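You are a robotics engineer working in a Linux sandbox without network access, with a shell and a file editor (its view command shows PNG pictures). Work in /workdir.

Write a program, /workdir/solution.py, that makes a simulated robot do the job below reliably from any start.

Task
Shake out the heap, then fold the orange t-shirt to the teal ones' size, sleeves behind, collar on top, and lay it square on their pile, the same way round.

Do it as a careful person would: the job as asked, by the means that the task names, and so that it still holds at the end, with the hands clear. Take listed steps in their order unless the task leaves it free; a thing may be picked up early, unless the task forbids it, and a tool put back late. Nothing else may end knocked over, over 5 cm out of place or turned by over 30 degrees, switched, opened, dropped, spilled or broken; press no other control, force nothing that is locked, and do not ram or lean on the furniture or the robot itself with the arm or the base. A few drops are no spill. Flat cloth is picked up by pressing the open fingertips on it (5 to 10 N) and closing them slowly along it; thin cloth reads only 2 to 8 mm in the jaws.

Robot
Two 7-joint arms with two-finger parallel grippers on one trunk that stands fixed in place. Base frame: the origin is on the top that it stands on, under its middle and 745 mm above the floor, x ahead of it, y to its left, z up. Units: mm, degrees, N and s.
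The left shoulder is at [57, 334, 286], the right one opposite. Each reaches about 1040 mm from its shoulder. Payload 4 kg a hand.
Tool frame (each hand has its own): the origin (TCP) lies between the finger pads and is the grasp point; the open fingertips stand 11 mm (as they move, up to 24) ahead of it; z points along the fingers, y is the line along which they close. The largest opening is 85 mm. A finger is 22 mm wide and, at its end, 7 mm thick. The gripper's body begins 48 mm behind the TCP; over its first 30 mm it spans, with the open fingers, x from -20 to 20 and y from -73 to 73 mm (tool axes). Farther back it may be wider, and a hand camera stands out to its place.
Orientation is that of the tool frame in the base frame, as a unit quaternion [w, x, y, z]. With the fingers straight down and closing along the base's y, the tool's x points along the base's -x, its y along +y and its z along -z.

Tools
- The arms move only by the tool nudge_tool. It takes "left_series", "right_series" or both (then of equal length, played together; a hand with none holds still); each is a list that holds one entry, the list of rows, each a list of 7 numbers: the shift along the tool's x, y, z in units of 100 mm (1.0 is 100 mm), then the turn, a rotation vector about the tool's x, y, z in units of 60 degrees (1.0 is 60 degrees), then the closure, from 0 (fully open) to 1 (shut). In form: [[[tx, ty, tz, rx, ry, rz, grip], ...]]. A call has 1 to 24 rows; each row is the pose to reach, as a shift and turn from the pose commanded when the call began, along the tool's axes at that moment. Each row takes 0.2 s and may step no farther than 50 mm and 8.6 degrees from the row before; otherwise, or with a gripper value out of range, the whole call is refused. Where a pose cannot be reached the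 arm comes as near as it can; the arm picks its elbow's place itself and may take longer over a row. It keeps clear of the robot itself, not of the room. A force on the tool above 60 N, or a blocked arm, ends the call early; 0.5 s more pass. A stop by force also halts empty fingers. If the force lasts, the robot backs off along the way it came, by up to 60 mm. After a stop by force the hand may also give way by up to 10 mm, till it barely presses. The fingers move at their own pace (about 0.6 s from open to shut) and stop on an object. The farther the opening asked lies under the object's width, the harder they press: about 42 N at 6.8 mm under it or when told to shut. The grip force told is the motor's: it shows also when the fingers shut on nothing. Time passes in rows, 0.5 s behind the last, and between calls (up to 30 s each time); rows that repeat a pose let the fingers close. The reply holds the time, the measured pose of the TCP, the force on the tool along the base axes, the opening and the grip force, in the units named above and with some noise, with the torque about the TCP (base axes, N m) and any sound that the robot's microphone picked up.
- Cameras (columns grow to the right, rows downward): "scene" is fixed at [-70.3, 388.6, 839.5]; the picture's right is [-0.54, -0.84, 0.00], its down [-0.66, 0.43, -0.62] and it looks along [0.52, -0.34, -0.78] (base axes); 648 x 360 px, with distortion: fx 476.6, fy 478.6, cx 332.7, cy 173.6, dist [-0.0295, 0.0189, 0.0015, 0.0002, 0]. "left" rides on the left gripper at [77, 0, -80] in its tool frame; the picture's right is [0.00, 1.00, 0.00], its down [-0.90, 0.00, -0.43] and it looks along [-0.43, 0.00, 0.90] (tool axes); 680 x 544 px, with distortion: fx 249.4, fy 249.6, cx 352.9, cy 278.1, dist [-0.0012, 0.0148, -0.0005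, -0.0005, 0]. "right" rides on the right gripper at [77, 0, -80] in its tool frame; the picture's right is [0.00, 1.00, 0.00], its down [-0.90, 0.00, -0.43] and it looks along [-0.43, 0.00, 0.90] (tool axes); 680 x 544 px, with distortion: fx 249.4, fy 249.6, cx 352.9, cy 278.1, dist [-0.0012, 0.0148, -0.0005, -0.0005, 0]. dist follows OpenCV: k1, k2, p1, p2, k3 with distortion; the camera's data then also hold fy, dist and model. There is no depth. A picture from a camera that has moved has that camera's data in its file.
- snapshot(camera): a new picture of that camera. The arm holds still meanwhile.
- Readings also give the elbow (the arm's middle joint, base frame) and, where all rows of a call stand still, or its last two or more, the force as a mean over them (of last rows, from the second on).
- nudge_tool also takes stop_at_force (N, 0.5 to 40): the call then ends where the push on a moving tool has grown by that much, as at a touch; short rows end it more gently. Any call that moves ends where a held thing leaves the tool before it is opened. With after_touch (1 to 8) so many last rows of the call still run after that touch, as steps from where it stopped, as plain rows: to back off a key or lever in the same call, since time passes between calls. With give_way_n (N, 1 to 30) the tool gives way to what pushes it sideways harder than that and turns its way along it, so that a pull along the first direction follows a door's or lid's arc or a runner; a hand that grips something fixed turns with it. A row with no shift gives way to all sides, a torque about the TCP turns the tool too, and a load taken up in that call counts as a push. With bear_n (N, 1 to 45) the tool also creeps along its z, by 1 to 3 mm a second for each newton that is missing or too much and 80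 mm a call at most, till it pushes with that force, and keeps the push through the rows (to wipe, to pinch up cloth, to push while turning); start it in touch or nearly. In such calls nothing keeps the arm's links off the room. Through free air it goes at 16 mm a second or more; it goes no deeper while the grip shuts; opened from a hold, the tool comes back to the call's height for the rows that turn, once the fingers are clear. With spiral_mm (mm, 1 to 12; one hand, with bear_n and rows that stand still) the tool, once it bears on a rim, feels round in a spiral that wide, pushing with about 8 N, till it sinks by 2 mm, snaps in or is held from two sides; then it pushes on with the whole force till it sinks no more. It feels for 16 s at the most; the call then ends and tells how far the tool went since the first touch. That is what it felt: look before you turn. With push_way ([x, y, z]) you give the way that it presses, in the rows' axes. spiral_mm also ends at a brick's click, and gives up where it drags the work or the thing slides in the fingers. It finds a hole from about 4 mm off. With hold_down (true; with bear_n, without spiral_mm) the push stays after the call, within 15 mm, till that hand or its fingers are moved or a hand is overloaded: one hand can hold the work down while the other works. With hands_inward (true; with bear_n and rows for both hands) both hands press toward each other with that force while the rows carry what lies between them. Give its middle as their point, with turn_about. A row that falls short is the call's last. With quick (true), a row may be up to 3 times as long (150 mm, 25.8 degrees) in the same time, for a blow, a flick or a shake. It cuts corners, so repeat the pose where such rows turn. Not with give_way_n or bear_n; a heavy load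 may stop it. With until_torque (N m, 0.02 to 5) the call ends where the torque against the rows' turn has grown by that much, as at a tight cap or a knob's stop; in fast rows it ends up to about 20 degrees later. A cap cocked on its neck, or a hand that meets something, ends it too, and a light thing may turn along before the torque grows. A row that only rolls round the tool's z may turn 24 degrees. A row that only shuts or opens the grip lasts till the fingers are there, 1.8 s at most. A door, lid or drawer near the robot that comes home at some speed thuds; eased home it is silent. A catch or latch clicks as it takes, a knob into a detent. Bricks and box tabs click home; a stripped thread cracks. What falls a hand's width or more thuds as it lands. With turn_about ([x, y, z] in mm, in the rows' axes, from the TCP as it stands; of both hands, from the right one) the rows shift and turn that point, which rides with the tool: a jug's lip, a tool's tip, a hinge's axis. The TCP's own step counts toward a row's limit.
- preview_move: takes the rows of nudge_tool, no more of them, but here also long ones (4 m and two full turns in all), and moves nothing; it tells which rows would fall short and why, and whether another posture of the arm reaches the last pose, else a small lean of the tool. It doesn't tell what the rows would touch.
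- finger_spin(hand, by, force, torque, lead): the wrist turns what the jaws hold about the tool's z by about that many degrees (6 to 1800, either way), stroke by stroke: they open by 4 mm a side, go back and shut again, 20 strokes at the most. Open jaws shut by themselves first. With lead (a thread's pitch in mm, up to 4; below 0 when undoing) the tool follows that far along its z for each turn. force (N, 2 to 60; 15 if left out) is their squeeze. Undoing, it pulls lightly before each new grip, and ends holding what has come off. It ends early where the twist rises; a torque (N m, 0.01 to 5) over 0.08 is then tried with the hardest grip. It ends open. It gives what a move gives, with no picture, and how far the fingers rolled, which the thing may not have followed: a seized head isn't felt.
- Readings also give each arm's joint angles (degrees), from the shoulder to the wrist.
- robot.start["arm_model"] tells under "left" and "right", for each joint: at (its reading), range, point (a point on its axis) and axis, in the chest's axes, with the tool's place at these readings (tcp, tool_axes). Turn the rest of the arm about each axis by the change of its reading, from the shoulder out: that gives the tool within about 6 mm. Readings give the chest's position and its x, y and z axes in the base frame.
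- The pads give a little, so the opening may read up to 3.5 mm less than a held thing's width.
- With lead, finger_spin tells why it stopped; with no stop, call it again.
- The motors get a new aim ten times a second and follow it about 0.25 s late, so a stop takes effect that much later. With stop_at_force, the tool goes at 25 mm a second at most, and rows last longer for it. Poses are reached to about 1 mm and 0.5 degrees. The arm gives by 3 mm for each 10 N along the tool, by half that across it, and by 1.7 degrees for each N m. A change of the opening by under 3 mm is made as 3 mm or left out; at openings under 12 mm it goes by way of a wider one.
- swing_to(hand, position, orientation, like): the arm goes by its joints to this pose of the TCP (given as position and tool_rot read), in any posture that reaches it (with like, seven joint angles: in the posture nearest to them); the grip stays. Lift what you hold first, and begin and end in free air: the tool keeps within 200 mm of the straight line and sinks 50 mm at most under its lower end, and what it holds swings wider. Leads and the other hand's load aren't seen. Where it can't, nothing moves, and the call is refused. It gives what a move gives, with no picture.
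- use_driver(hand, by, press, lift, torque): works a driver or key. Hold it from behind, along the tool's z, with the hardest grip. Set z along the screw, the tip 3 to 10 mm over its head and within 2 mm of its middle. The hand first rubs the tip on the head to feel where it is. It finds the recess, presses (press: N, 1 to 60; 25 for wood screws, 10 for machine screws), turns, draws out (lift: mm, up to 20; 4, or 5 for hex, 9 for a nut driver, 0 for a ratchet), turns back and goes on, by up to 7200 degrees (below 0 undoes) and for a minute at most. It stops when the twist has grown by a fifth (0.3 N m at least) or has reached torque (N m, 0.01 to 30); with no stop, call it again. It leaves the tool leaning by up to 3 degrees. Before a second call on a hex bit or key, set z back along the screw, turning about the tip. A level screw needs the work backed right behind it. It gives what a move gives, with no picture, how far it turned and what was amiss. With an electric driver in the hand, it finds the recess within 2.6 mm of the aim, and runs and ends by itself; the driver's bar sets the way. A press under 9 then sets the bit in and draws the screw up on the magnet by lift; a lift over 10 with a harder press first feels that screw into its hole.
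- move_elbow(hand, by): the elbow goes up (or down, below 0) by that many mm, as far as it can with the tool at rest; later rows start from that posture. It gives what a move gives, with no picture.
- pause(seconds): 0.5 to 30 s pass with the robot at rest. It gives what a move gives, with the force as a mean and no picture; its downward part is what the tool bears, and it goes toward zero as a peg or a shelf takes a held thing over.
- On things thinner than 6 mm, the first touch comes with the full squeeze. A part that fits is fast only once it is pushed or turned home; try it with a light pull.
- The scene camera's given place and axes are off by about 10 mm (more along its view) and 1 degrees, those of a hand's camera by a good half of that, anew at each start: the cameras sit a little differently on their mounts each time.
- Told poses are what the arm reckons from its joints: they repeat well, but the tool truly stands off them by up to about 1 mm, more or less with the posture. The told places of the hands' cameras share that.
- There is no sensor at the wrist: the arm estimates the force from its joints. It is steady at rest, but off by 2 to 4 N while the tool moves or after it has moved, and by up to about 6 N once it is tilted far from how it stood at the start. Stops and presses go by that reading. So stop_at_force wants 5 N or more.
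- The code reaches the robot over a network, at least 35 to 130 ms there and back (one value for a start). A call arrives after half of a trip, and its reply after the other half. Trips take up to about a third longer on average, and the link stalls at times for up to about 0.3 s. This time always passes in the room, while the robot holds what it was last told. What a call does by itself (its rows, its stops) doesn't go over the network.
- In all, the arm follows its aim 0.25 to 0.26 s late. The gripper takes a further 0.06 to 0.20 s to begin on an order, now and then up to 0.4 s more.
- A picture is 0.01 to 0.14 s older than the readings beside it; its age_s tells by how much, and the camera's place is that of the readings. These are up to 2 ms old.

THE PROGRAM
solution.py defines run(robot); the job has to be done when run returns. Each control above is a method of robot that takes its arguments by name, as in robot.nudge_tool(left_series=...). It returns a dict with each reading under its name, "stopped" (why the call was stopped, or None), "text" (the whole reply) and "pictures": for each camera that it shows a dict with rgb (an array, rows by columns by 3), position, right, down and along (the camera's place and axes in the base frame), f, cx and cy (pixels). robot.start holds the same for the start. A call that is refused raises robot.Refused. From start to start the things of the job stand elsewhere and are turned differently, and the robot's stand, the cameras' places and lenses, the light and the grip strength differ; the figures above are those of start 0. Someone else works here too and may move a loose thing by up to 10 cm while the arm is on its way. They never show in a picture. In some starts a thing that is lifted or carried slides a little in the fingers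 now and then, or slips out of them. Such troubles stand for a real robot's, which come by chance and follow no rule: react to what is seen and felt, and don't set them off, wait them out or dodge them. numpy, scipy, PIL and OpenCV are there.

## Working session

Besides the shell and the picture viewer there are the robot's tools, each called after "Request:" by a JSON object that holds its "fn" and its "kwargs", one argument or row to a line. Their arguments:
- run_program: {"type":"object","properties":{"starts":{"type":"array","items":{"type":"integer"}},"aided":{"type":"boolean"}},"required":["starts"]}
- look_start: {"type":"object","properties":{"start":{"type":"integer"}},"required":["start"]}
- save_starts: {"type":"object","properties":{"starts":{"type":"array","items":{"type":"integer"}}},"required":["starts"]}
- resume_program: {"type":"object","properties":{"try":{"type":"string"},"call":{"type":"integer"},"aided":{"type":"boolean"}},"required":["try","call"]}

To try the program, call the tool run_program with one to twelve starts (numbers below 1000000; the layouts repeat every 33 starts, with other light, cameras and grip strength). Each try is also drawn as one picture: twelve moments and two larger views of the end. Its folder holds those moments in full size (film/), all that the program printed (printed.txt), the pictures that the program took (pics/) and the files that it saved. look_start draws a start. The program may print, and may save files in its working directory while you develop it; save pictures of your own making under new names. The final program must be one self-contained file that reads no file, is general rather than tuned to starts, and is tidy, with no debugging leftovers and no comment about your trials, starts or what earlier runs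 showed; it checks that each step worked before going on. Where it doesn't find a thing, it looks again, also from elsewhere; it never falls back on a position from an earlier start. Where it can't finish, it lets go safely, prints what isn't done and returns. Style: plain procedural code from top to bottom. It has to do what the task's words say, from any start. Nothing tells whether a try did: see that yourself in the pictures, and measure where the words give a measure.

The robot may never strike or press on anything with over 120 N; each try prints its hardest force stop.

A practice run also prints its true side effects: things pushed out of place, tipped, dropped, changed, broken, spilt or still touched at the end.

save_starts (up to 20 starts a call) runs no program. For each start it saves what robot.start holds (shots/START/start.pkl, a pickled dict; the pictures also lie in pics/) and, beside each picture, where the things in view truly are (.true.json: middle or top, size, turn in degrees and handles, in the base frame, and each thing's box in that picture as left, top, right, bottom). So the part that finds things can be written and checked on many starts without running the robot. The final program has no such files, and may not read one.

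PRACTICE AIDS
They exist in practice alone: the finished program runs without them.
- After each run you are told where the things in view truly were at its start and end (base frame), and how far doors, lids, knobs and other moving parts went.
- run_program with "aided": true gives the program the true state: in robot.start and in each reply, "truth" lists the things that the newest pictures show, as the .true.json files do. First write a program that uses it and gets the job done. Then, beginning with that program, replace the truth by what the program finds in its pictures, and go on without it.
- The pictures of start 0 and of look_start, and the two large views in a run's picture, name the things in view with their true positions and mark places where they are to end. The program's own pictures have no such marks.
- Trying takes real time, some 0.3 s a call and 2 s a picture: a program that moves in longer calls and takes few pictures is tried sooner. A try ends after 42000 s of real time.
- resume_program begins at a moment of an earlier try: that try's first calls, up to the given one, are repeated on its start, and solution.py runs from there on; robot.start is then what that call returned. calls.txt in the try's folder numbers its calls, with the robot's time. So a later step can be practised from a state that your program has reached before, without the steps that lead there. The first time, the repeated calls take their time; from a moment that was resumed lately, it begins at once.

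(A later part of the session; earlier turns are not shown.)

Request:
{"fn": "run_program", "kwargs": {
  "starts": [1,6,8,13,14,16,19,21,24,29,28,30],
  "aided": true
}}

```text
start 1: the program ran to its end; ended at 105 s after 63 calls; force stops 0; side effects: none; picture: runs/009_start1/film.png
truly, at the start (base frame, mm): orange t-shirt middle [367.0, -41.0, 31.0], its own corners (two of the hem, then the upper outer ends) [[400.0, -36.0, 8.0], [376.0, -25.0, 1.0], [326.0, 54.0, 1.0], [374.0, -144.0, 2.0]], the middle of its top edge [320.0, -50.0, 2.0], 21% lying open; folded teal t-shirt middle [352.0, 251.0, 36.0], turned 97.0 degrees; folded teal t-shirt middle [350.0, 256.0, 15.0], turned 94.0 degrees; linen tray middle [353.0, 257.0, 6.0], turned 95.0 degrees; balcony door left sash middle [262.0, -591.0, 362.0], slid to 0.0 (shut 0.0, open 600.0)
truly, at the end (base frame, mm): orange t-shirt middle [367.0, 167.0, 42.0], its own corners (two of the hem, then the upper outer ends) [[268.0, 140.0, 61.0], [335.0, 349.0, 33.0], [360.0, 114.0, 17.0], [319.0, 116.0, 17.0]], the middle of its top edge [426.0, 43.0, 2.0], 35% lying open; folded teal t-shirt middle [352.0, 251.0, 36.0], turned 97.0 degrees; folded teal t-shirt middle [350.0, 256.0, 15.0], turned 94.0 degrees; linen tray middle [353.0, 257.0, 6.0], turned 95.0 degrees
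truly, parts that move: balcony door left sash slides from 0 (shut) to 600 (open) mm: 0 at the start, 0 to 0 on the way, 0 at the end
1 {'side': 'end', 'W': 180, 'h': 25, 'fin': 'X'}
sleeves t=23 real 1527 [4.8, 3.2] [6.7, 5.8] [4.4, 3.2] 0.54 41.0
hem t=39 real 2143 [4.0, 3.2] [6.9, 6.7] [4.0, 3.2] 0.86 33.0
flat [[-22.0, -143.0], [22.0, 143.0], [283.0, 234.0], [258.0, -143.0]] 371.0
   !! ['stopped in row 5 (left hand): the held thing left the tool; the commanded pose is now the measured one']
side t=54 real 2526 [30.4, 28.0] [4.7, 6.5] [2.4, 2.0] 0.66 43.0
side t=69 real 2856 [5.6, 2.0] [4.9, 10.7] [5.2, 2.0] 0.53 55.0
half t=82 real 3073 [0.0, 0.0] [9.4, 11.2] [0.0, 0.0] 0.54 48.0
carry t=102 real 3614 [5.6, 4.8] [4.8, 10.6] [5.6, 4.8] 0.35 97.0
END [[-66, 63], [-19, -237], [140, -179], [10, 106], [-94, -103], [-6, 98], [-5, -138], [-46, -132], [53, -216]]

start 6: the program ran to its end; ended at 102 s after 63 calls; force stops 0; side effects: none; picture: runs/009_start6/film.png
truly, at the start (base frame, mm): orange t-shirt middle [373.0, -40.0, 31.0], its own corners (two of the hem, then the upper outer ends) [[406.0, -32.0, 8.0], [381.0, -23.0, 1.0], [323.0, 51.0, 1.0], [391.0, -142.0, 2.0]], the middle of its top edge [328.0, -53.0, 2.0], 21% lying open; folded teal t-shirt middle [368.0, 299.0, 36.0], turned 68.0 degrees; folded teal t-shirt middle [374.0, 302.0, 15.0], turned 65.0 degrees; linen tray middle [371.0, 303.0, 6.0], turned 67.0 degrees; balcony door left sash middle [212.0, -591.0, 362.0], slid to 0.0 (shut 0.0, open 600.0)
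truly, at the end (base frame, mm): orange t-shirt middle [367.0, 290.0, 62.0], its own corners (two of the hem, then the upper outer ends) [[282.0, 222.0, 59.0], [358.0, 393.0, 90.0], [510.0, 318.0, 28.0], [431.0, 194.0, 67.0]], the middle of its top edge [467.0, 214.0, 26.0], 31% lying open; folded teal t-shirt middle [368.0, 289.0, 36.0], turned 67.0 degrees; folded teal t-shirt middle [374.0, 292.0, 15.0], turned 65.0 degrees; linen tray middle [372.0, 294.0, 6.0], turned 67.0 degrees
truly, parts that move: balcony door left sash slides from 0 (shut) to 600 (open) mm: 0 at the start, 0 to 0 on the way, 0 at the end
6 {'side': 'end', 'W': 180, 'h': 25, 'fin': 'Y'}
sleeves t=17 real 1091 [4.8, 4.1] [6.1, 5.1] [4.4, 4.1] 0.58 39.0
hem t=37 real 1989 [4.1, 3.7] [6.0, 6.9] [4.1, 3.7] 0.81 37.0
flat [[-13.0, -137.0], [13.0, 137.0], [321.0, 187.0], [266.0, -163.0]] 375.0
side t=52 real 2451 [5.4, 7.5] [24.4, 6.9] [4.4, 4.1] 0.62 41.0
side t=65 real 2773 [2.4, 6.5] [6.3, 13.6] [2.4, 6.1] 0.46 51.0
half t=83 real 3285 [4.4, 6.8] [8.7, 17.0] [4.1, 4.8] 0.25 53.0
flip t=99 real 3713 [5.4, 9.2] [9.9, 14.9] [4.8, 8.5] 0.31 106.0
END [[-125, -82], [132, -94], [115, 86], [-94, 82], [-52, -103], [-46, 84], [123, 71], [96, -73], [122, -41]]

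start 8: the program ran to its end; ended at 83 s after 58 calls; force stops 0; side effects: none; picture: runs/009_start8/film.png
truly, at the start (base frame, mm): orange t-shirt middle [430.0, -153.0, 31.0], its own corners (two of the hem, then the upper outer ends) [[456.0, -132.0, 8.0], [430.0, -133.0, 1.0], [347.0, -90.0, 1.0], [488.0, -239.0, 2.0]], the middle of its top edge [394.0, -183.0, 2.0], 21% lying open; folded teal t-shirt middle [437.0, 144.0, 36.0], turned 86.0 degrees; balcony door left sash middle [312.0, -741.0, 362.0], slid to 0.0 (shut 0.0, open 600.0); folded teal t-shirt middle [439.0, 156.0, 15.0], turned 84.0 degrees; linen tray middle [439.0, 149.0, 6.0], turned 85.0 degrees
truly, at the end (base frame, mm): orange t-shirt middle [337.0, -43.0, 32.0], its own corners (two of the hem, then the upper outer ends) [[359.0, -106.0, 2.0], [341.0, 23.0, 1.0], [362.0, -2.0, 7.0], [329.0, -120.0, 66.0]], the middle of its top edge [324.0, 82.0, 43.0], 20% lying open; folded teal t-shirt middle [437.0, 144.0, 36.0], turned 86.0 degrees; folded teal t-shirt middle [439.0, 156.0, 15.0], turned 84.0 degrees; linen tray middle [439.0, 149.0, 6.0], turned 85.0 degrees
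truly, parts that move: balcony door left sash slides from 0 (shut) to 600 (open) mm: 0 at the start, 0 to 0 on the way, 0 at the end
 [4.0, 3.2] [8.8, 8.9] [3.6, 3.2] 0.91 29.0
flat [[4.0, -154.0], [-4.0, 154.0], [290.0, 161.0], [298.0, -139.0]] 418.0
side t=50 real 2161 [3.6, 6.0] [5.4, 11.6] [3.6, 5.2] 0.68 49.0
  preview side 0 strain 0 left hand would fall short: row 6 (row 6: the arm would meet the other arm; short by 10.0 mm and 1.0 degrees; another posture of the arm reaches the last pose)
  preview side 1 strain 0 left hand would fall short: row 6 (row 6: the arm would meet the other arm; short by 10.0 mm and 1.0 degrees; another posture of the arm reaches the last pose)
  plan side 2 strain 1 lean 20
side t=64 real 2526 [4.4, 2.8] [5.2, 9.8] [4.4, 2.8] 0.51 48.0
  preview drape 0 strain 1 right hand would fall short: row 8, 9, 10, 11, 12, 13, 14, 15, 16 (row 8: joint 1 at its end (1 is at the shoulder); short by 124.0 mm and 6.0 degrees; another posture of
  preview drape 1 strain 2 right hand would fall short: row 8, 9, 10, 11, 12, 13, 14, 15, 16 (row 8: joint 1 at its end (1 is at the shoulder); short by 81.0 mm and 3.0 degrees; another posture of 
  preview drape 2 strain 1 right hand would fall short: row 8, 9, 10, 11, 12, 13, 14, 15, 16 (row 8: joint 1 at its end (1 is at the shoulder); short by 94.0 mm and 4.0 degrees; another posture of 
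   !! ['right hand out of reach, approached as far as the arm can: row 18 (row 18: joint 1 at its end (1 is at the shoulder); short by 36.0 mm and 2.0 degrees)']
   !! ['right hand out of reach, approached as far as the arm can: row 3 (row 3: joint 1 at its end (1 is at the shoulder); short by 44.0 mm and 1.0 degrees)']
drape t=81 real 3005 [3.2, 4.0] [2.2, 6.7] [3.2, 4.0] 0.2 89.0
  preview look 0 strain 0 right hand would fall short: row 1, 2, 3, 4 (row 1: joint 1 at its end (1 is at the shoulder); short by 29.0 mm and 1.0 degrees; another posture of the arm reaches the la
  preview look 1 strain 0 right hand would fall short: row 1, 2, 3, 4 (row 1: joint 1 at its end (1 is at the shoulder); short by 26.0 mm and 30.0 degrees; another posture of the arm reaches the l
  preview look 2 strain 0 left hand would fall short: row 4 (row 4: joint 6, 7 at its end (1 is at the shoulder); short by 4.0 mm and 27.0 degrees; another posture of the arm reaches the last pose
   !! ['right hand out of reach, approached as far as the arm can: row 1 (row 1: joint 1 at its end (1 is at the shoulder); short by 29.0 mm and 1.0 degrees)']
END [[-148, -80], [-113, -298], [-4, -274], [-54, -56], [-60, -255], [-87, -127], [-65, -151], [-89, -271], [-108, -70]]

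start 13: the program ran to its end; ended at 107 s after 69 calls; force stops 0; side effects: none; picture: runs/009_start13/film.png
truly, at the start (base frame, mm): orange t-shirt middle [385.0, 89.0, 31.0], its own corners (two of the hem, then the upper outer ends) [[409.0, 113.0, 8.0], [383.0, 108.0, 1.0], [296.0, 144.0, 1.0], [450.0, 9.0, 2.0]], the middle of its top edge [352.0, 56.0, 2.0], 21% lying open; folded teal t-shirt middle [360.0, 405.0, 36.0], turned 70.0 degrees; folded teal t-shirt middle [365.0, 409.0, 15.0], turned 67.0 degrees; linen tray middle [363.0, 409.0, 6.0], turned 69.0 degrees
truly, at the end (base frame, mm): orange t-shirt middle [367.0, 399.0, 53.0], its own corners (two of the hem, then the upper outer ends) [[266.0, 320.0, 27.0], [310.0, 511.0, 8.0], [481.0, 524.0, 1.0], [304.0, 313.0, 28.0]], the middle of its top edge [302.0, 448.0, 74.0], 35% lying open; folded teal t-shirt middle [365.0, 388.0, 36.0], turned 68.0 degrees; folded teal t-shirt middle [371.0, 390.0, 15.0], turned 65.0 degrees; linen tray middle [368.0, 391.0, 6.0], turned 66.0 degrees
truly, parts that move: balcony door left sash slides from 0 (shut) to 600 (open) mm: 0 at the start, 0 to 0 on the way, 0 at the end
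13 {'side': 'end', 'W': 180, 'h': 60, 'fin': 'W'}
sleeves t=18 real 1197 [7.2, 4.1] [9.0, 2.0] [4.8, 4.1] 0.55 40.0
hem t=35 real 1843 [4.3, 4.1] [9.4, 7.1] [4.1, 4.1] 0.85 28.0
flat [[-15.0, -141.0], [15.0, 141.0], [296.0, 227.0], [286.0, -132.0]] 382.0
   !! ['right hand out of reach, approached as far as the arm can: row 8 (row 8: the arm would meet the other arm; short by 20.0 mm and 4.0 degrees)']
   !! ['stopped in row 4 (right hand): the held thing left the tool; the commanded pose is now the measured one']
side t=52 real 2235 [3.1, 0.0] [8.6, 14.6] [3.1, 0.0] 0.75 54.0
side t=66 real 2638 [2.9, 4.1] [7.8, 7.3] [2.9, 4.1] 0.64 55.0
  preview half 0 strain 0 left hand would fall short: row 9, 10, 11, 12 (row 9: joint 6, 7 at its end (1 is at the shoulder); short by 62.0 mm and 0.0 degrees; another posture of the arm reaches t
  preview half 1 strain 0 right hand would fall short: row 9, 10, 11, 12 (row 9: joint 6, 7 at its end (1 is at the shoulder); short by 87.0 mm and 0.0 degrees; another posture of the arm reaches 
  preview half 2 strain 1 left hand would fall short: row 9, 10, 11, 12 (row 9: joint 6, 7 at its end (1 is at the shoulder); short by 76.0 mm and 0.0 degrees; another posture of the arm reaches t
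half t=86 real 3091 [4.8, 6.7] [9.6, 15.3] [4.8, 6.7] 0.38 52.0
  preview flip 0 strain 0 right hand would fall short: row 4, 5, 6, 7, 8 (row 4: joint 6, 7 at its end (1 is at the shoulder); short by 11.0 mm and 55.0 degrees; no clear posture reaches the last 
  plan flip 1 strain 0 lean 45
flip t=105 real 3631 [3.6, 1.2] [10.9, 10.2] [3.6, 1.2] 0.35 90.0
  preview look 0 strain 0 right hand would fall short: row 4 (row 4: joint 7 at its end (1 is at the shoulder); short by 17.0 mm and 143.0 degrees; no clear posture reaches the last pose from here
  preview look 1 strain 0 left hand would fall short: row 4 (row 4: the arm would meet the other arm; short by 1.0 mm and 8.0 degrees; another posture of the arm reaches the last pose)
right hand 
  plan look 2 strain 1 lean 30
END [[-103, -114], [82, -101], [94, 155], [-88, 99], [-61, -111], [-85, 83], [72, 154], [-22, -105], [-70, 21]]

start 14: the program ran to its end; ended at 106 s after 67 calls; force stops 0; side effects: none; picture: runs/009_start14/film.png
truly, at the start (base frame, mm): orange t-shirt middle [360.0, -17.0, 31.0], its own corners (two of the hem, then the upper outer ends) [[390.0, -2.0, 8.0], [363.0, 1.0, 1.0], [290.0, 59.0, 1.0], [402.0, -112.0, 2.0]], the middle of its top edge [319.0, -41.0, 2.0], 21% lying open; folded teal t-shirt middle [436.0, 309.0, 36.0], turned 96.0 degrees; folded teal t-shirt middle [434.0, 314.0, 15.0], turned 94.0 degrees; linen tray middle [437.0, 314.0, 6.0], turned 95.0 degrees
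truly, at the end (base frame, mm): orange t-shirt middle [477.0, 256.0, 49.0], its own corners (two of the hem, then the upper outer ends) [[372.0, 256.0, 56.0], [410.0, 413.0, 11.0], [558.0, 210.0, 30.0], [463.0, 154.0, 11.0]], the middle of its top edge [516.0, 134.0, 7.0], 32% lying open; folded teal t-shirt middle [436.0, 309.0, 36.0], turned 96.0 degrees; folded teal t-shirt middle [434.0, 314.0, 15.0], turned 94.0 degrees; linen tray middle [437.0, 314.0, 6.0], turned 95.0 degrees
truly, parts that move: balcony door left sash slides from 0 (shut) to 600 (open) mm: 0 at the start, 0 to 0 on the way, 0 at the end
14 {'side': 'root', 'W': 170, 'h': 25, 'fin': 'X', 'd': 115}
sleeves t=18 real 1729 [4.5, 3.5] [8.5, 5.1] [4.0, 3.5] 0.59 38.0
hem t=40 real 2557 [3.5, 4.0] [10.4, 4.1] [3.2, 4.0] 0.84 38.0
flat [[-14.0, -140.0], [14.0, 140.0], [308.0, 194.0], [248.0, -164.0]] 388.0
side t=53 real 2862 [6.1, 6.1] [14.2, 4.7] [4.0, 6.1] 0.61 42.0
side t=71 real 3196 [2.9, 3.2] [7.7, 3.0] [2.9, 3.2] 0.44 42.0
   !! ['stopped in row 3 (right hand): the held thing left the tool; the commanded pose is now the measured one']
   !! ["left hand out of reach, approached as far as the arm can: row 7 (row 7: the arm would meet the robot's body; short by 11.0 mm and 0.0 degrees)"]
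half t=87 real 3480 [2.9, 0.0] [8.0, 8.0] [2.9, 0.0] 0.44 44.0
  preview look 0 strain 0 left hand would fall short: row 1, 2, 3, 4 (row 1: the arm would meet the robot's body; short by 66.0 mm and 0.0 degrees; another posture of the arm reaches the last pose
  preview look 1 strain 0 left hand would fall short: row 1, 2, 4 (row 1: the arm would meet the robot's body; short by 70.0 mm and 42.0 degrees; another posture of the arm reaches the last pose)
  preview look 2 strain 0 left hand would fall short: row 1, 2, 3, 4 (row 1: the arm would meet the robot's body; short by 66.0 mm and 0.0 degrees; another posture of the arm reaches the last pose
   !! ["left hand out of reach, approached as far as the arm can: row 1 (row 1: the arm would meet the robot's body; short by 66.0 mm and 0.0 degrees)"]
  preview carry 0 strain 0 left hand would fall short: row 1, 2 (row 1: the arm would meet the robot's body; short by 12.0 mm and 22.0 degrees; another posture of the arm reaches the last pose)
  preview carry 1 strain 4 left hand would fall short: row 1, 2, 3 (row 1: the arm would meet the robot's body; short by 12.0 mm and 22.0 degrees; another posture of the arm reaches the last pose)

  preview carry 2 strain 0 left hand would fall short: row 1, 2, 3, 4, 7 (row 1: the arm would meet the robot's body; short by 12.0 mm and 67.0 degrees; another posture of the arm reaches the last 
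   !! ["left hand out of reach, approached as far as the arm can: row 1 (row 1: the arm would meet the robot's body; short by 6.0 mm and 11.0 degrees)"]
carry t=103 real 3806 [4.8, 2.9] [10.0, 5.3] [4.8, 2.9] 0.32 99.0
END [[-49, 98], [-11, -198], [119, -176], [61, 97], [-68, -46], [-14, 106], [112, -111], [12, -157], [62, -183]]

start 16: the program ran to its end; ended at 100 s after 65 calls; force stops 0; side effects: none; picture: runs/009_start16/film.png
truly, at the start (base frame, mm): orange t-shirt middle [283.0, -30.0, 31.0], its own corners (two of the hem, then the upper outer ends) [[313.0, -14.0, 8.0], [286.0, -11.0, 1.0], [213.0, 48.0, 1.0], [324.0, -125.0, 2.0]], the middle of its top edge [242.0, -53.0, 2.0], 21% lying open; folded teal t-shirt middle [317.0, 281.0, 36.0], turned 90.0 degrees; folded teal t-shirt middle [318.0, 290.0, 15.0], turned 87.0 degrees; linen tray middle [318.0, 286.0, 6.0], turned 89.0 degrees
truly, at the end (base frame, mm): orange t-shirt middle [312.0, 277.0, 61.0], its own corners (two of the hem, then the upper outer ends) [[179.0, 255.0, 73.0], [236.0, 401.0, 50.0], [437.0, 336.0, 39.0], [418.0, 197.0, 83.0]], the middle of its top edge [367.0, 199.0, 50.0], 31% lying open; folded teal t-shirt middle [317.0, 281.0, 36.0], turned 90.0 degrees; folded teal t-shirt middle [318.0, 290.0, 15.0], turned 87.0 degrees; linen tray middle [318.0, 286.0, 6.0], turned 89.0 degrees
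truly, parts that move: balcony door left sash slides from 0 (shut) to 600 (open) mm: 0 at the start, 0 to 0 on the way, 0 at the end
16 {'side': 'root', 'W': 170, 'h': 60, 'fin': 'Y'}
sleeves t=19 real 1283 [4.4, 3.1] [9.0, 5.8] [3.9, 3.1] 0.59 36.0
hem t=35 real 1939 [4.4, 3.9] [11.1, 8.2] [3.9, 3.6] 0.8 30.0
flat [[-33.0, -127.0], [33.0, 127.0], [306.0, 207.0], [269.0, -115.0]] 366.0
side t=49 real 2320 [3.1, 4.4] [8.7, 3.6] [3.1, 4.4] 0.62 40.0
side t=65 real 2749 [3.1, 3.1] [7.0, 2.6] [3.1, 3.1] 0.47 41.0
  preview half 0 strain 1 left hand would fall short: row 9, 10, 11, 12 (row 9: joint 6, 7 at its end (1 is at the shoulder); short by 54.0 mm and 0.0 degrees; another posture of the arm reaches t
  plan half 1 strain 3 lean 22
half t=81 real 3093 [3.9, 2.1] [22.1, 19.0] [3.9, 2.1] 0.25 53.0
  preview flip 0 strain 1 left hand would fall short: row 4, 5, 6, 7, 8, 9, 10 (row 4: joint 7 at its end (1 is at the shoulder); short by 3.0 mm and 14.0 degrees; another posture of the arm reach
  plan flip 1 strain 0 lean 20
flip t=97 real 3644 [7.5, 6.8] [10.5, 16.2] [7.3, 6.5] 0.31 96.0
END [[-137, -63], [124, -106], [118, 66], [-88, 128], [-137, -26], [-80, 120], [121, 55], [102, -84], [51, -82]]

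start 19: the program ran to its end; ended at 90 s after 54 calls; force stops 0; side effects: none; picture: runs/009_start19/film.png
truly, at the start (base frame, mm): orange t-shirt middle [358.0, -44.0, 31.0], its own corners (two of the hem, then the upper outer ends) [[391.0, -41.0, 8.0], [368.0, -28.0, 1.0], [322.0, 54.0, 1.0], [359.0, -148.0, 2.0]], the middle of its top edge [311.0, -50.0, 2.0], 21% lying open; folded teal t-shirt middle [369.0, 293.0, 36.0], turned 113.0 degrees; folded teal t-shirt middle [367.0, 301.0, 15.0], turned 110.0 degrees; linen tray middle [368.0, 298.0, 6.0], turned 111.0 degrees
truly, at the end (base frame, mm): orange t-shirt middle [344.0, 278.0, 62.0], its own corners (two of the hem, then the upper outer ends) [[243.0, 235.0, 28.0], [222.0, 264.0, 43.0], [360.0, 378.0, 68.0], [393.0, 238.0, 55.0]], the middle of its top edge [299.0, 249.0, 85.0], 23% lying open; folded teal t-shirt middle [369.0, 293.0, 36.0], turned 113.0 degrees; folded teal t-shirt middle [367.0, 301.0, 15.0], turned 110.0 degrees; linen tray middle [368.0, 298.0, 6.0], turned 111.0 degrees
truly, parts that move: balcony door left sash slides from 0 (shut) to 600 (open) mm: 0 at the start, 0 to 0 on the way, 0 at the end
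19 {'side': 'root', 'W': 170, 'h': 25, 'fin': 'Z'}
sleeves t=17 real 1117 [4.4, 4.0] [7.6, 4.2] [4.4, 4.0] 0.6 38.0
hem t=37 real 2036 [4.8, 4.4] [7.2, 9.6] [4.0, 4.0] 0.89 28.0
flat [[-15.0, -152.0], [15.0, 152.0], [296.0, 168.0], [289.0, -148.0]] 398.0
side t=51 real 2452 [3.6, 4.0] [9.2, 6.7] [3.6, 3.6] 0.64 40.0
side t=65 real 2786 [2.0, 7.2] [6.3, 8.5] [2.0, 3.6] 0.43 39.0
drape t=87 real 3394 [3.2, 7.6] [4.6, 7.7] [2.8, 3.2] 0.23 107.0
END [[-124, 75], [-138, -61], [54, -90], [68, 47], [-136, -8], [-144, 27], [26, 81], [4, -61], [-79, -16]]

start 21: the program ran to its end; ended at 102 s after 65 calls; force stops 0; side effects: none; picture: runs/009_start21/film.png
truly, at the start (base frame, mm): orange t-shirt middle [456.0, -146.0, 31.0], its own corners (two of the hem, then the upper outer ends) [[489.0, -139.0, 8.0], [465.0, -129.0, 1.0], [410.0, -53.0, 1.0], [470.0, -249.0, 2.0]], the middle of its top edge [411.0, -157.0, 2.0], 21% lying open; folded teal t-shirt middle [546.0, 201.0, 36.0], turned 105.0 degrees; folded teal t-shirt middle [544.0, 203.0, 15.0], turned 103.0 degrees; linen tray middle [546.0, 206.0, 6.0], turned 104.0 degrees; balcony door left sash middle [361.0, -691.0, 362.0], slid to 0.0 (shut 0.0, open 600.0)
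truly, at the end (base frame, mm): orange t-shirt middle [564.0, 200.0, 54.0], its own corners (two of the hem, then the upper outer ends) [[464.0, 116.0, 17.0], [431.0, 290.0, 7.0], [533.0, 231.0, 64.0], [528.0, 74.0, 21.0]], the middle of its top edge [505.0, 189.0, 55.0], 37% lying open; folded teal t-shirt middle [546.0, 201.0, 36.0], turned 105.0 degrees; folded teal t-shirt middle [544.0, 203.0, 15.0], turned 103.0 degrees; linen tray middle [546.0, 206.0, 6.0], turned 104.0 degrees
truly, parts that move: balcony door left sash slides from 0 (shut) to 600 (open) mm: 0 at the start, 0 to 0 on the way, 0 at the end
21 {'side': 'root', 'W': 190, 'h': 40, 'fin': 'W'}
sleeves t=17 real 992 [4.4, 3.6] [6.2, 2.5] [4.4, 3.6] 0.59 37.0
hem t=34 real 1661 [3.6, 4.0] [5.7, 7.1] [3.6, 4.0] 0.79 34.0
flat [[-23.0, -132.0], [23.0, 132.0], [294.0, 184.0], [268.0, -136.0]] 361.0
  preview side 0 strain 0 left hand would fall short: row 2 (row 2: the arm would meet the other arm; short by 14.0 mm and 4.0 degrees; another posture of the arm reaches the last pose)
  plan side 1 strain 0 lean 1
side t=48 real 2054 [3.6, 3.6] [2.4, 7.5] [3.6, 3.6] 0.64 41.0
  preview side 0 strain 0 left hand would fall short: row 2, 3 (row 2: the arm would meet the other arm; short by 74.0 mm and 17.0 degrees; no clear posture reaches the last pose from here; it doe
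  preview side 1 strain 0 left hand would fall short: row 2 (row 2: the arm would meet the other arm; short by 74.0 mm and 17.0 degrees; no clear posture reaches the last pose from here; it does w
  plan side 2 strain 0 lean 21
side t=62 real 2464 [3.6, 2.0] [4.9, 10.0] [3.2, 2.0] 0.55 38.0
   !! ['left hand out of reach, approached as far as the arm can: row 12 (row 12: the arm would meet the other arm; short by 12.0 mm and 7.0 degrees)']
half t=83 real 2867 [4.0, 4.4] [6.6, 8.9] [4.0, 4.0] 0.29 48.0
flip t=100 real 3409 [5.2, 4.4] [7.3, 19.9] [4.8, 2.8] 0.37 85.0
END [[-95, 118], [-130, -76], [81, -120], [119, 77], [-99, -61], [-86, 115], [-3, 32], [-48, -119], [-41, -1]]

start 24: the program ran to its end; ended at 80 s after 46 calls; force stops 0; side effects: none; picture: runs/009_start24/film.png
truly, at the start (base frame, mm): orange t-shirt middle [422.0, -30.0, 31.0], its own corners (two of the hem, then the upper outer ends) [[453.0, -16.0, 8.0], [426.0, -12.0, 1.0], [355.0, 49.0, 1.0], [459.0, -127.0, 2.0]], the middle of its top edge [380.0, -52.0, 2.0], 21% lying open; folded teal t-shirt middle [384.0, 276.0, 36.0], turned 103.0 degrees; folded teal t-shirt middle [382.0, 278.0, 15.0], turned 101.0 degrees; linen tray middle [384.0, 281.0, 6.0], turned 102.0 degrees; balcony door left sash middle [262.0, -591.0, 362.0], slid to 0.0 (shut 0.0, open 600.0)
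truly, at the end (base frame, mm): orange t-shirt middle [382.0, 190.0, 46.0], its own corners (two of the hem, then the upper outer ends) [[297.0, 118.0, 5.0], [456.0, 139.0, 7.0], [220.0, 195.0, 2.0], [509.0, 101.0, 4.0]], the middle of its top edge [369.0, 210.0, 76.0], 31% lying open; folded teal t-shirt middle [384.0, 276.0, 36.0], turned 103.0 degrees; folded teal t-shirt middle [382.0, 278.0, 15.0], turned 101.0 degrees; linen tray middle [384.0, 281.0, 6.0], turned 102.0 degrees
truly, parts that move: balcony door left sash slides from 0 (shut) to 600 (open) mm: 0 at the start, 0 to 0 on the way, 0 at the end
24 {'side': 'tube', 'W': 185, 'h': 25, 'fin': 'W'}
sleeves t=18 real 1047 [4.3, 4.0] [8.0, 4.2] [4.3, 3.7] 0.59 31.0
hem t=40 real 1949 [4.0, 4.3] [6.9, 9.2] [3.7, 4.0] 0.55 46.0
flat [[-14.0, -36.0], [14.0, 36.0], [270.0, 90.0], [246.0, -190.0]] 343.0
  preview half 0 strain 0 left hand would fall short: row 9, 10, 11, 12 (row 9: joint 6, 7 at its end (1 is at the shoulder); short by 53.0 mm and 0.0 degrees; another posture of the arm reaches t
  plan half 1 strain 1 lean 13
half t=60 real 2542 [4.7, 4.7] [13.6, 12.6] [4.0, 3.7] 0.3 60.0
  preview flip 0 strain 0 left hand would fall short: row 10, 11, 12, 13 (row 10: joint 6, 7 at its end (1 is at the shoulder); short by 53.0 mm and 0.0 degrees; another posture of the arm reaches
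  plan flip 1 strain 0 lean 13
flip t=77 real 2996 [0.0, 4.3] [4.3, 9.8] [0.0, 4.3] 0.31 97.0
END [[-145, 13], [-158, -141], [95, -202], [100, -59], [-118, -135], [41, -150], [-176, -42], [84, -199], [-28, -61]]

start 29: the program ran to its end; ended at 90 s after 54 calls; force stops 0; side effects: none; picture: runs/009_start29/film.png
truly, at the start (base frame, mm): orange t-shirt middle [397.0, -99.0, 31.0], its own corners (two of the hem, then the upper outer ends) [[430.0, -89.0, 8.0], [404.0, -81.0, 1.0], [343.0, -11.0, 1.0], [420.0, -200.0, 2.0]], the middle of its top edge [353.0, -115.0, 2.0], 22% lying open; folded teal t-shirt middle [406.0, 273.0, 36.0], turned 101.0 degrees; balcony door left sash middle [262.0, -641.0, 362.0], slid to 0.0 (shut 0.0, open 600.0); folded teal t-shirt middle [404.0, 275.0, 15.0], turned 99.0 degrees; linen tray middle [406.0, 278.0, 6.0], turned 100.0 degrees
truly, at the end (base frame, mm): orange t-shirt middle [305.0, -107.0, 12.0], its own corners (two of the hem, then the upper outer ends) [[218.0, -319.0, 29.0], [138.0, -115.0, 2.0], [400.0, 1.0, 17.0], [408.0, -100.0, 11.0]], the middle of its top edge [437.0, 4.0, 2.0], 48% lying open; folded teal t-shirt middle [406.0, 273.0, 36.0], turned 101.0 degrees; folded teal t-shirt middle [404.0, 275.0, 15.0], turned 99.0 degrees; linen tray middle [406.0, 278.0, 6.0], turned 100.0 degrees
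truly, parts that move: balcony door left sash slides from 0 (shut) to 600 (open) mm: 0 at the start, 0 to 0 on the way, 0 at the end
29 {'side': 'end', 'W': 170, 'h': 40, 'fin': 'Z'}
sleeves t=23 real 1374 [4.4, 3.6] [5.2, 4.6] [4.4, 3.6] 0.59 36.0
hem t=39 real 1996 [6.1, 3.6] [7.4, 6.6] [3.6, 3.6] 0.76 35.0
flat [[-35.0, -127.0], [35.0, 127.0], [310.0, 179.0], [258.0, -131.0]] 329.0
side t=54 real 2412 [4.8, 3.6] [7.9, 6.5] [4.4, 3.6] 0.6 48.0
side t=68 real 2718 [5.2, 2.3] [5.6, 11.8] [5.2, 2.3] 0.48 49.0
drape t=88 real 2855 [0.0, 0.0] [4.2, 4.2] [0.0, 0.0] 0.48 49.0
END [[-370, -327], [-297, -549], [21, -324], [-71, -201], [-296, -546], [-335, -330], [-56, -266], [-67, -367], [-19, -270]]

start 28: the program ran to its end; ended at 104 s after 62 calls; force stops 0; side effects: none; picture: runs/009_start28/film.png
truly, at the start (base frame, mm): orange t-shirt middle [393.0, -122.0, 31.0], its own corners (two of the hem, then the upper outer ends) [[426.0, -116.0, 8.0], [402.0, -105.0, 1.0], [350.0, -27.0, 1.0], [402.0, -225.0, 2.0]], the middle of its top edge [346.0, -131.0, 2.0], 21% lying open; balcony door left sash middle [262.0, -691.0, 362.0], slid to 0.0 (shut 0.0, open 600.0); folded teal t-shirt middle [377.0, 199.0, 36.0], turned 109.0 degrees; folded teal t-shirt middle [375.0, 204.0, 15.0], turned 106.0 degrees; linen tray middle [377.0, 204.0, 6.0], turned 107.0 degrees
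truly, at the end (base frame, mm): orange t-shirt middle [383.0, 205.0, 56.0], its own corners (two of the hem, then the upper outer ends) [[361.0, 118.0, 48.0], [305.0, 301.0, 43.0], [330.0, 313.0, 52.0], [463.0, 88.0, 21.0]], the middle of its top edge [276.0, 183.0, 48.0], 33% lying open; folded teal t-shirt middle [377.0, 199.0, 36.0], turned 109.0 degrees; linen tray middle [377.0, 204.0, 6.0], turned 107.0 degrees
truly, parts that move: balcony door left sash slides from 0 (shut) to 600 (open) mm: 0 at the start, 0 to 0 on the way, -0 at the end
28 {'side': 'root', 'W': 190, 'h': 40, 'fin': 'X'}
sleeves t=15 real 1095 [4.8, 4.0] [6.9, 6.2] [4.8, 4.0] 0.61 31.0
hem t=32 real 1759 [4.0, 4.0] [5.7, 8.2] [4.0, 3.2] 0.9 28.0
flat [[-9.0, -150.0], [9.0, 150.0], [278.0, 172.0], [285.0, -154.0]] 398.0
side t=51 real 2446 [4.0, 3.6] [6.5, 9.2] [4.0, 3.6] 0.67 43.0
   !! ['the right upper arm leant on something, up to 53 N', 'hardest press of base, trunk or arm so far: 50 N', 'stops so far: 1', 'stopped in row 4 (right hand): the arm was blocked (upper arm on something outside); the commanded pose is now the measured one']
   !! ['hardest press of base, trunk or arm so far: 50 N', 'stops so far: 1']
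   !! ['hardest press of base, trunk or arm so far: 50 N', 'stops so far: 1']
side t=65 real 2552 [46.0, 45.6] [-0.1, 2.5] [0.0, 0.0] 0.67 43.0
   !! ['hardest press of base, trunk or arm so far: 50 N', 'stops so far: 1']
   !! ['hardest press of base, trunk or arm so far: 50 N', 'stops so far: 1']
   !! ['hardest press of base, trunk or arm so far: 50 N', 'stops so far: 1']
   !! ['the right upper arm leant on something, up to 61 N', 'hardest press of base, trunk or arm so far: 50 N', 'stops so far: 2', 'stopped in row 13 (right hand): the arm was blocked (upper arm on something outside); the commanded pose is now the measured one']
   !! ['the right upper arm leant on something, up to 52 N', 'hardest press of base, trunk or arm so far: 50 N', 'stops so far: 3', 'stopped in row 2 (right hand): the arm was blocked (upper arm on something outside); the commanded pose is now the measured one']
half t=85 real 3116 [2.9, 2.3] [13.2, 5.2] [2.9, 2.3] 0.35 49.0
   !! ['the right upper arm leant on something, up to 34 N', 'hardest press of base, trunk or arm so far: 50 N', 'stops so far: 4', 'stopped in row 2 (right hand): the arm was blocked; the commanded pose is now the measured one']
   !! ['hardest press of base, trunk or arm so far: 50 N', 'stops so far: 4']
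   !! ['hardest press of base, trunk or arm so far: 50 N', 'stops so far: 4']
   !! ['hardest press of base, trunk or arm so far: 50 N', 'stops so far: 4']
   !! ['hardest press of base, trunk or arm so far: 50 N', 'stops so far: 4']
carry t=101 real 3820 [12.3, 7.5] [12.5, 25.5] [11.6, 7.2] 0.33 98.0
   !! ['hardest press of base, trunk or arm so far: 50 N', 'stops so far: 4']
END [[-104, 87], [-86, -83], [88, -120], [95, 94], [-38, -73], [-35, 119], [-8, 122], [49, -133], [-99, 15]]

start 30: the program ran to its end; ended at 100 s after 63 calls; force stops 0; side effects: none; picture: runs/009_start30/film.png
truly, at the start (base frame, mm): orange t-shirt middle [315.0, 13.0, 31.0], its own corners (two of the hem, then the upper outer ends) [[348.0, 17.0, 8.0], [324.0, 29.0, 1.0], [276.0, 109.0, 1.0], [320.0, -91.0, 2.0]], the middle of its top edge [268.0, 5.0, 2.0], 21% lying open; folded teal t-shirt middle [374.0, 383.0, 36.0], turned 83.0 degrees; folded teal t-shirt middle [377.0, 398.0, 15.0], turned 80.0 degrees; linen tray middle [376.0, 388.0, 6.0], turned 82.0 degrees
truly, at the end (base frame, mm): orange t-shirt middle [327.0, 369.0, 61.0], its own corners (two of the hem, then the upper outer ends) [[329.0, 275.0, 53.0], [381.0, 463.0, 94.0], [369.0, 437.0, 63.0], [379.0, 250.0, 29.0]], the middle of its top edge [311.0, 401.0, 78.0], 21% lying open; folded teal t-shirt middle [374.0, 383.0, 36.0], turned 83.0 degrees; folded teal t-shirt middle [377.0, 398.0, 15.0], turned 80.0 degrees; linen tray middle [376.0, 388.0, 6.0], turned 82.0 degrees
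truly, parts that move: balcony door left sash slides from 0 (shut) to 600 (open) mm: 0 at the start, 0 to 0 on the way, 0 at the end
30 {'side': 'end', 'W': 190, 'h': 40, 'fin': 'Y'}
sleeves t=16 real 1053 [4.8, 3.9] [11.2, 3.7] [4.5, 3.9] 0.55 37.0
hem t=32 real 1724 [4.5, 3.9] [6.9, 5.0] [4.5, 3.9] 0.84 31.0
flat [[2.0, -136.0], [-2.0, 136.0], [265.0, 186.0], [300.0, -118.0]] 393.0
side t=44 real 2151 [8.1, 4.5] [12.2, 6.2] [4.5, 4.5] 0.63 34.0
side t=56 real 2532 [2.4, 5.1] [7.5, 10.9] [2.4, 4.8] 0.56 38.0
  preview half 0 strain 0 left hand would fall short: row 9, 10, 11, 12 (row 9: joint 6, 7 at its end (1 is at the shoulder); short by 29.0 mm and 0.0 degrees; another posture of the arm reaches t
  plan half 1 strain 2 lean 18
half t=78 real 3024 [4.8, 7.2] [17.1, 12.7] [4.5, 6.3] 0.32 49.0
flip t=98 real 3651 [7.2, 9.9] [11.6, 15.1] [6.0, 7.5] 0.21 114.0
END [[-121, -99], [23, -149], [3, 83], [-98, 75], [-32, -113], [-3, 80], [-12, 53], [21, -131], [-65, 10]]
```

```bash
cd /workdir; ls; ls dev runs | head -100
```

```text
dev
pics
runs
shots
solution.py
start0
dev:
act.py
dry.py
e1.py
e2.py
e3.py
e4.py
e5.py
lay.py
layouts.json
lib0.py
lib1.py
mk.sh
plan.py
t1.py
tables.py
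util.py

runs:
002_start1
004_start1
005_start1
006_start21
006_start28
006_start29
006_start8
007_start8
008_start21
008_start28
008_start29
008_start8
009_start1
009_start13
009_start14
009_start16
009_start19
009_start21
009_start24
009_start28
009_start29
009_start30
009_start6
009_start8
```

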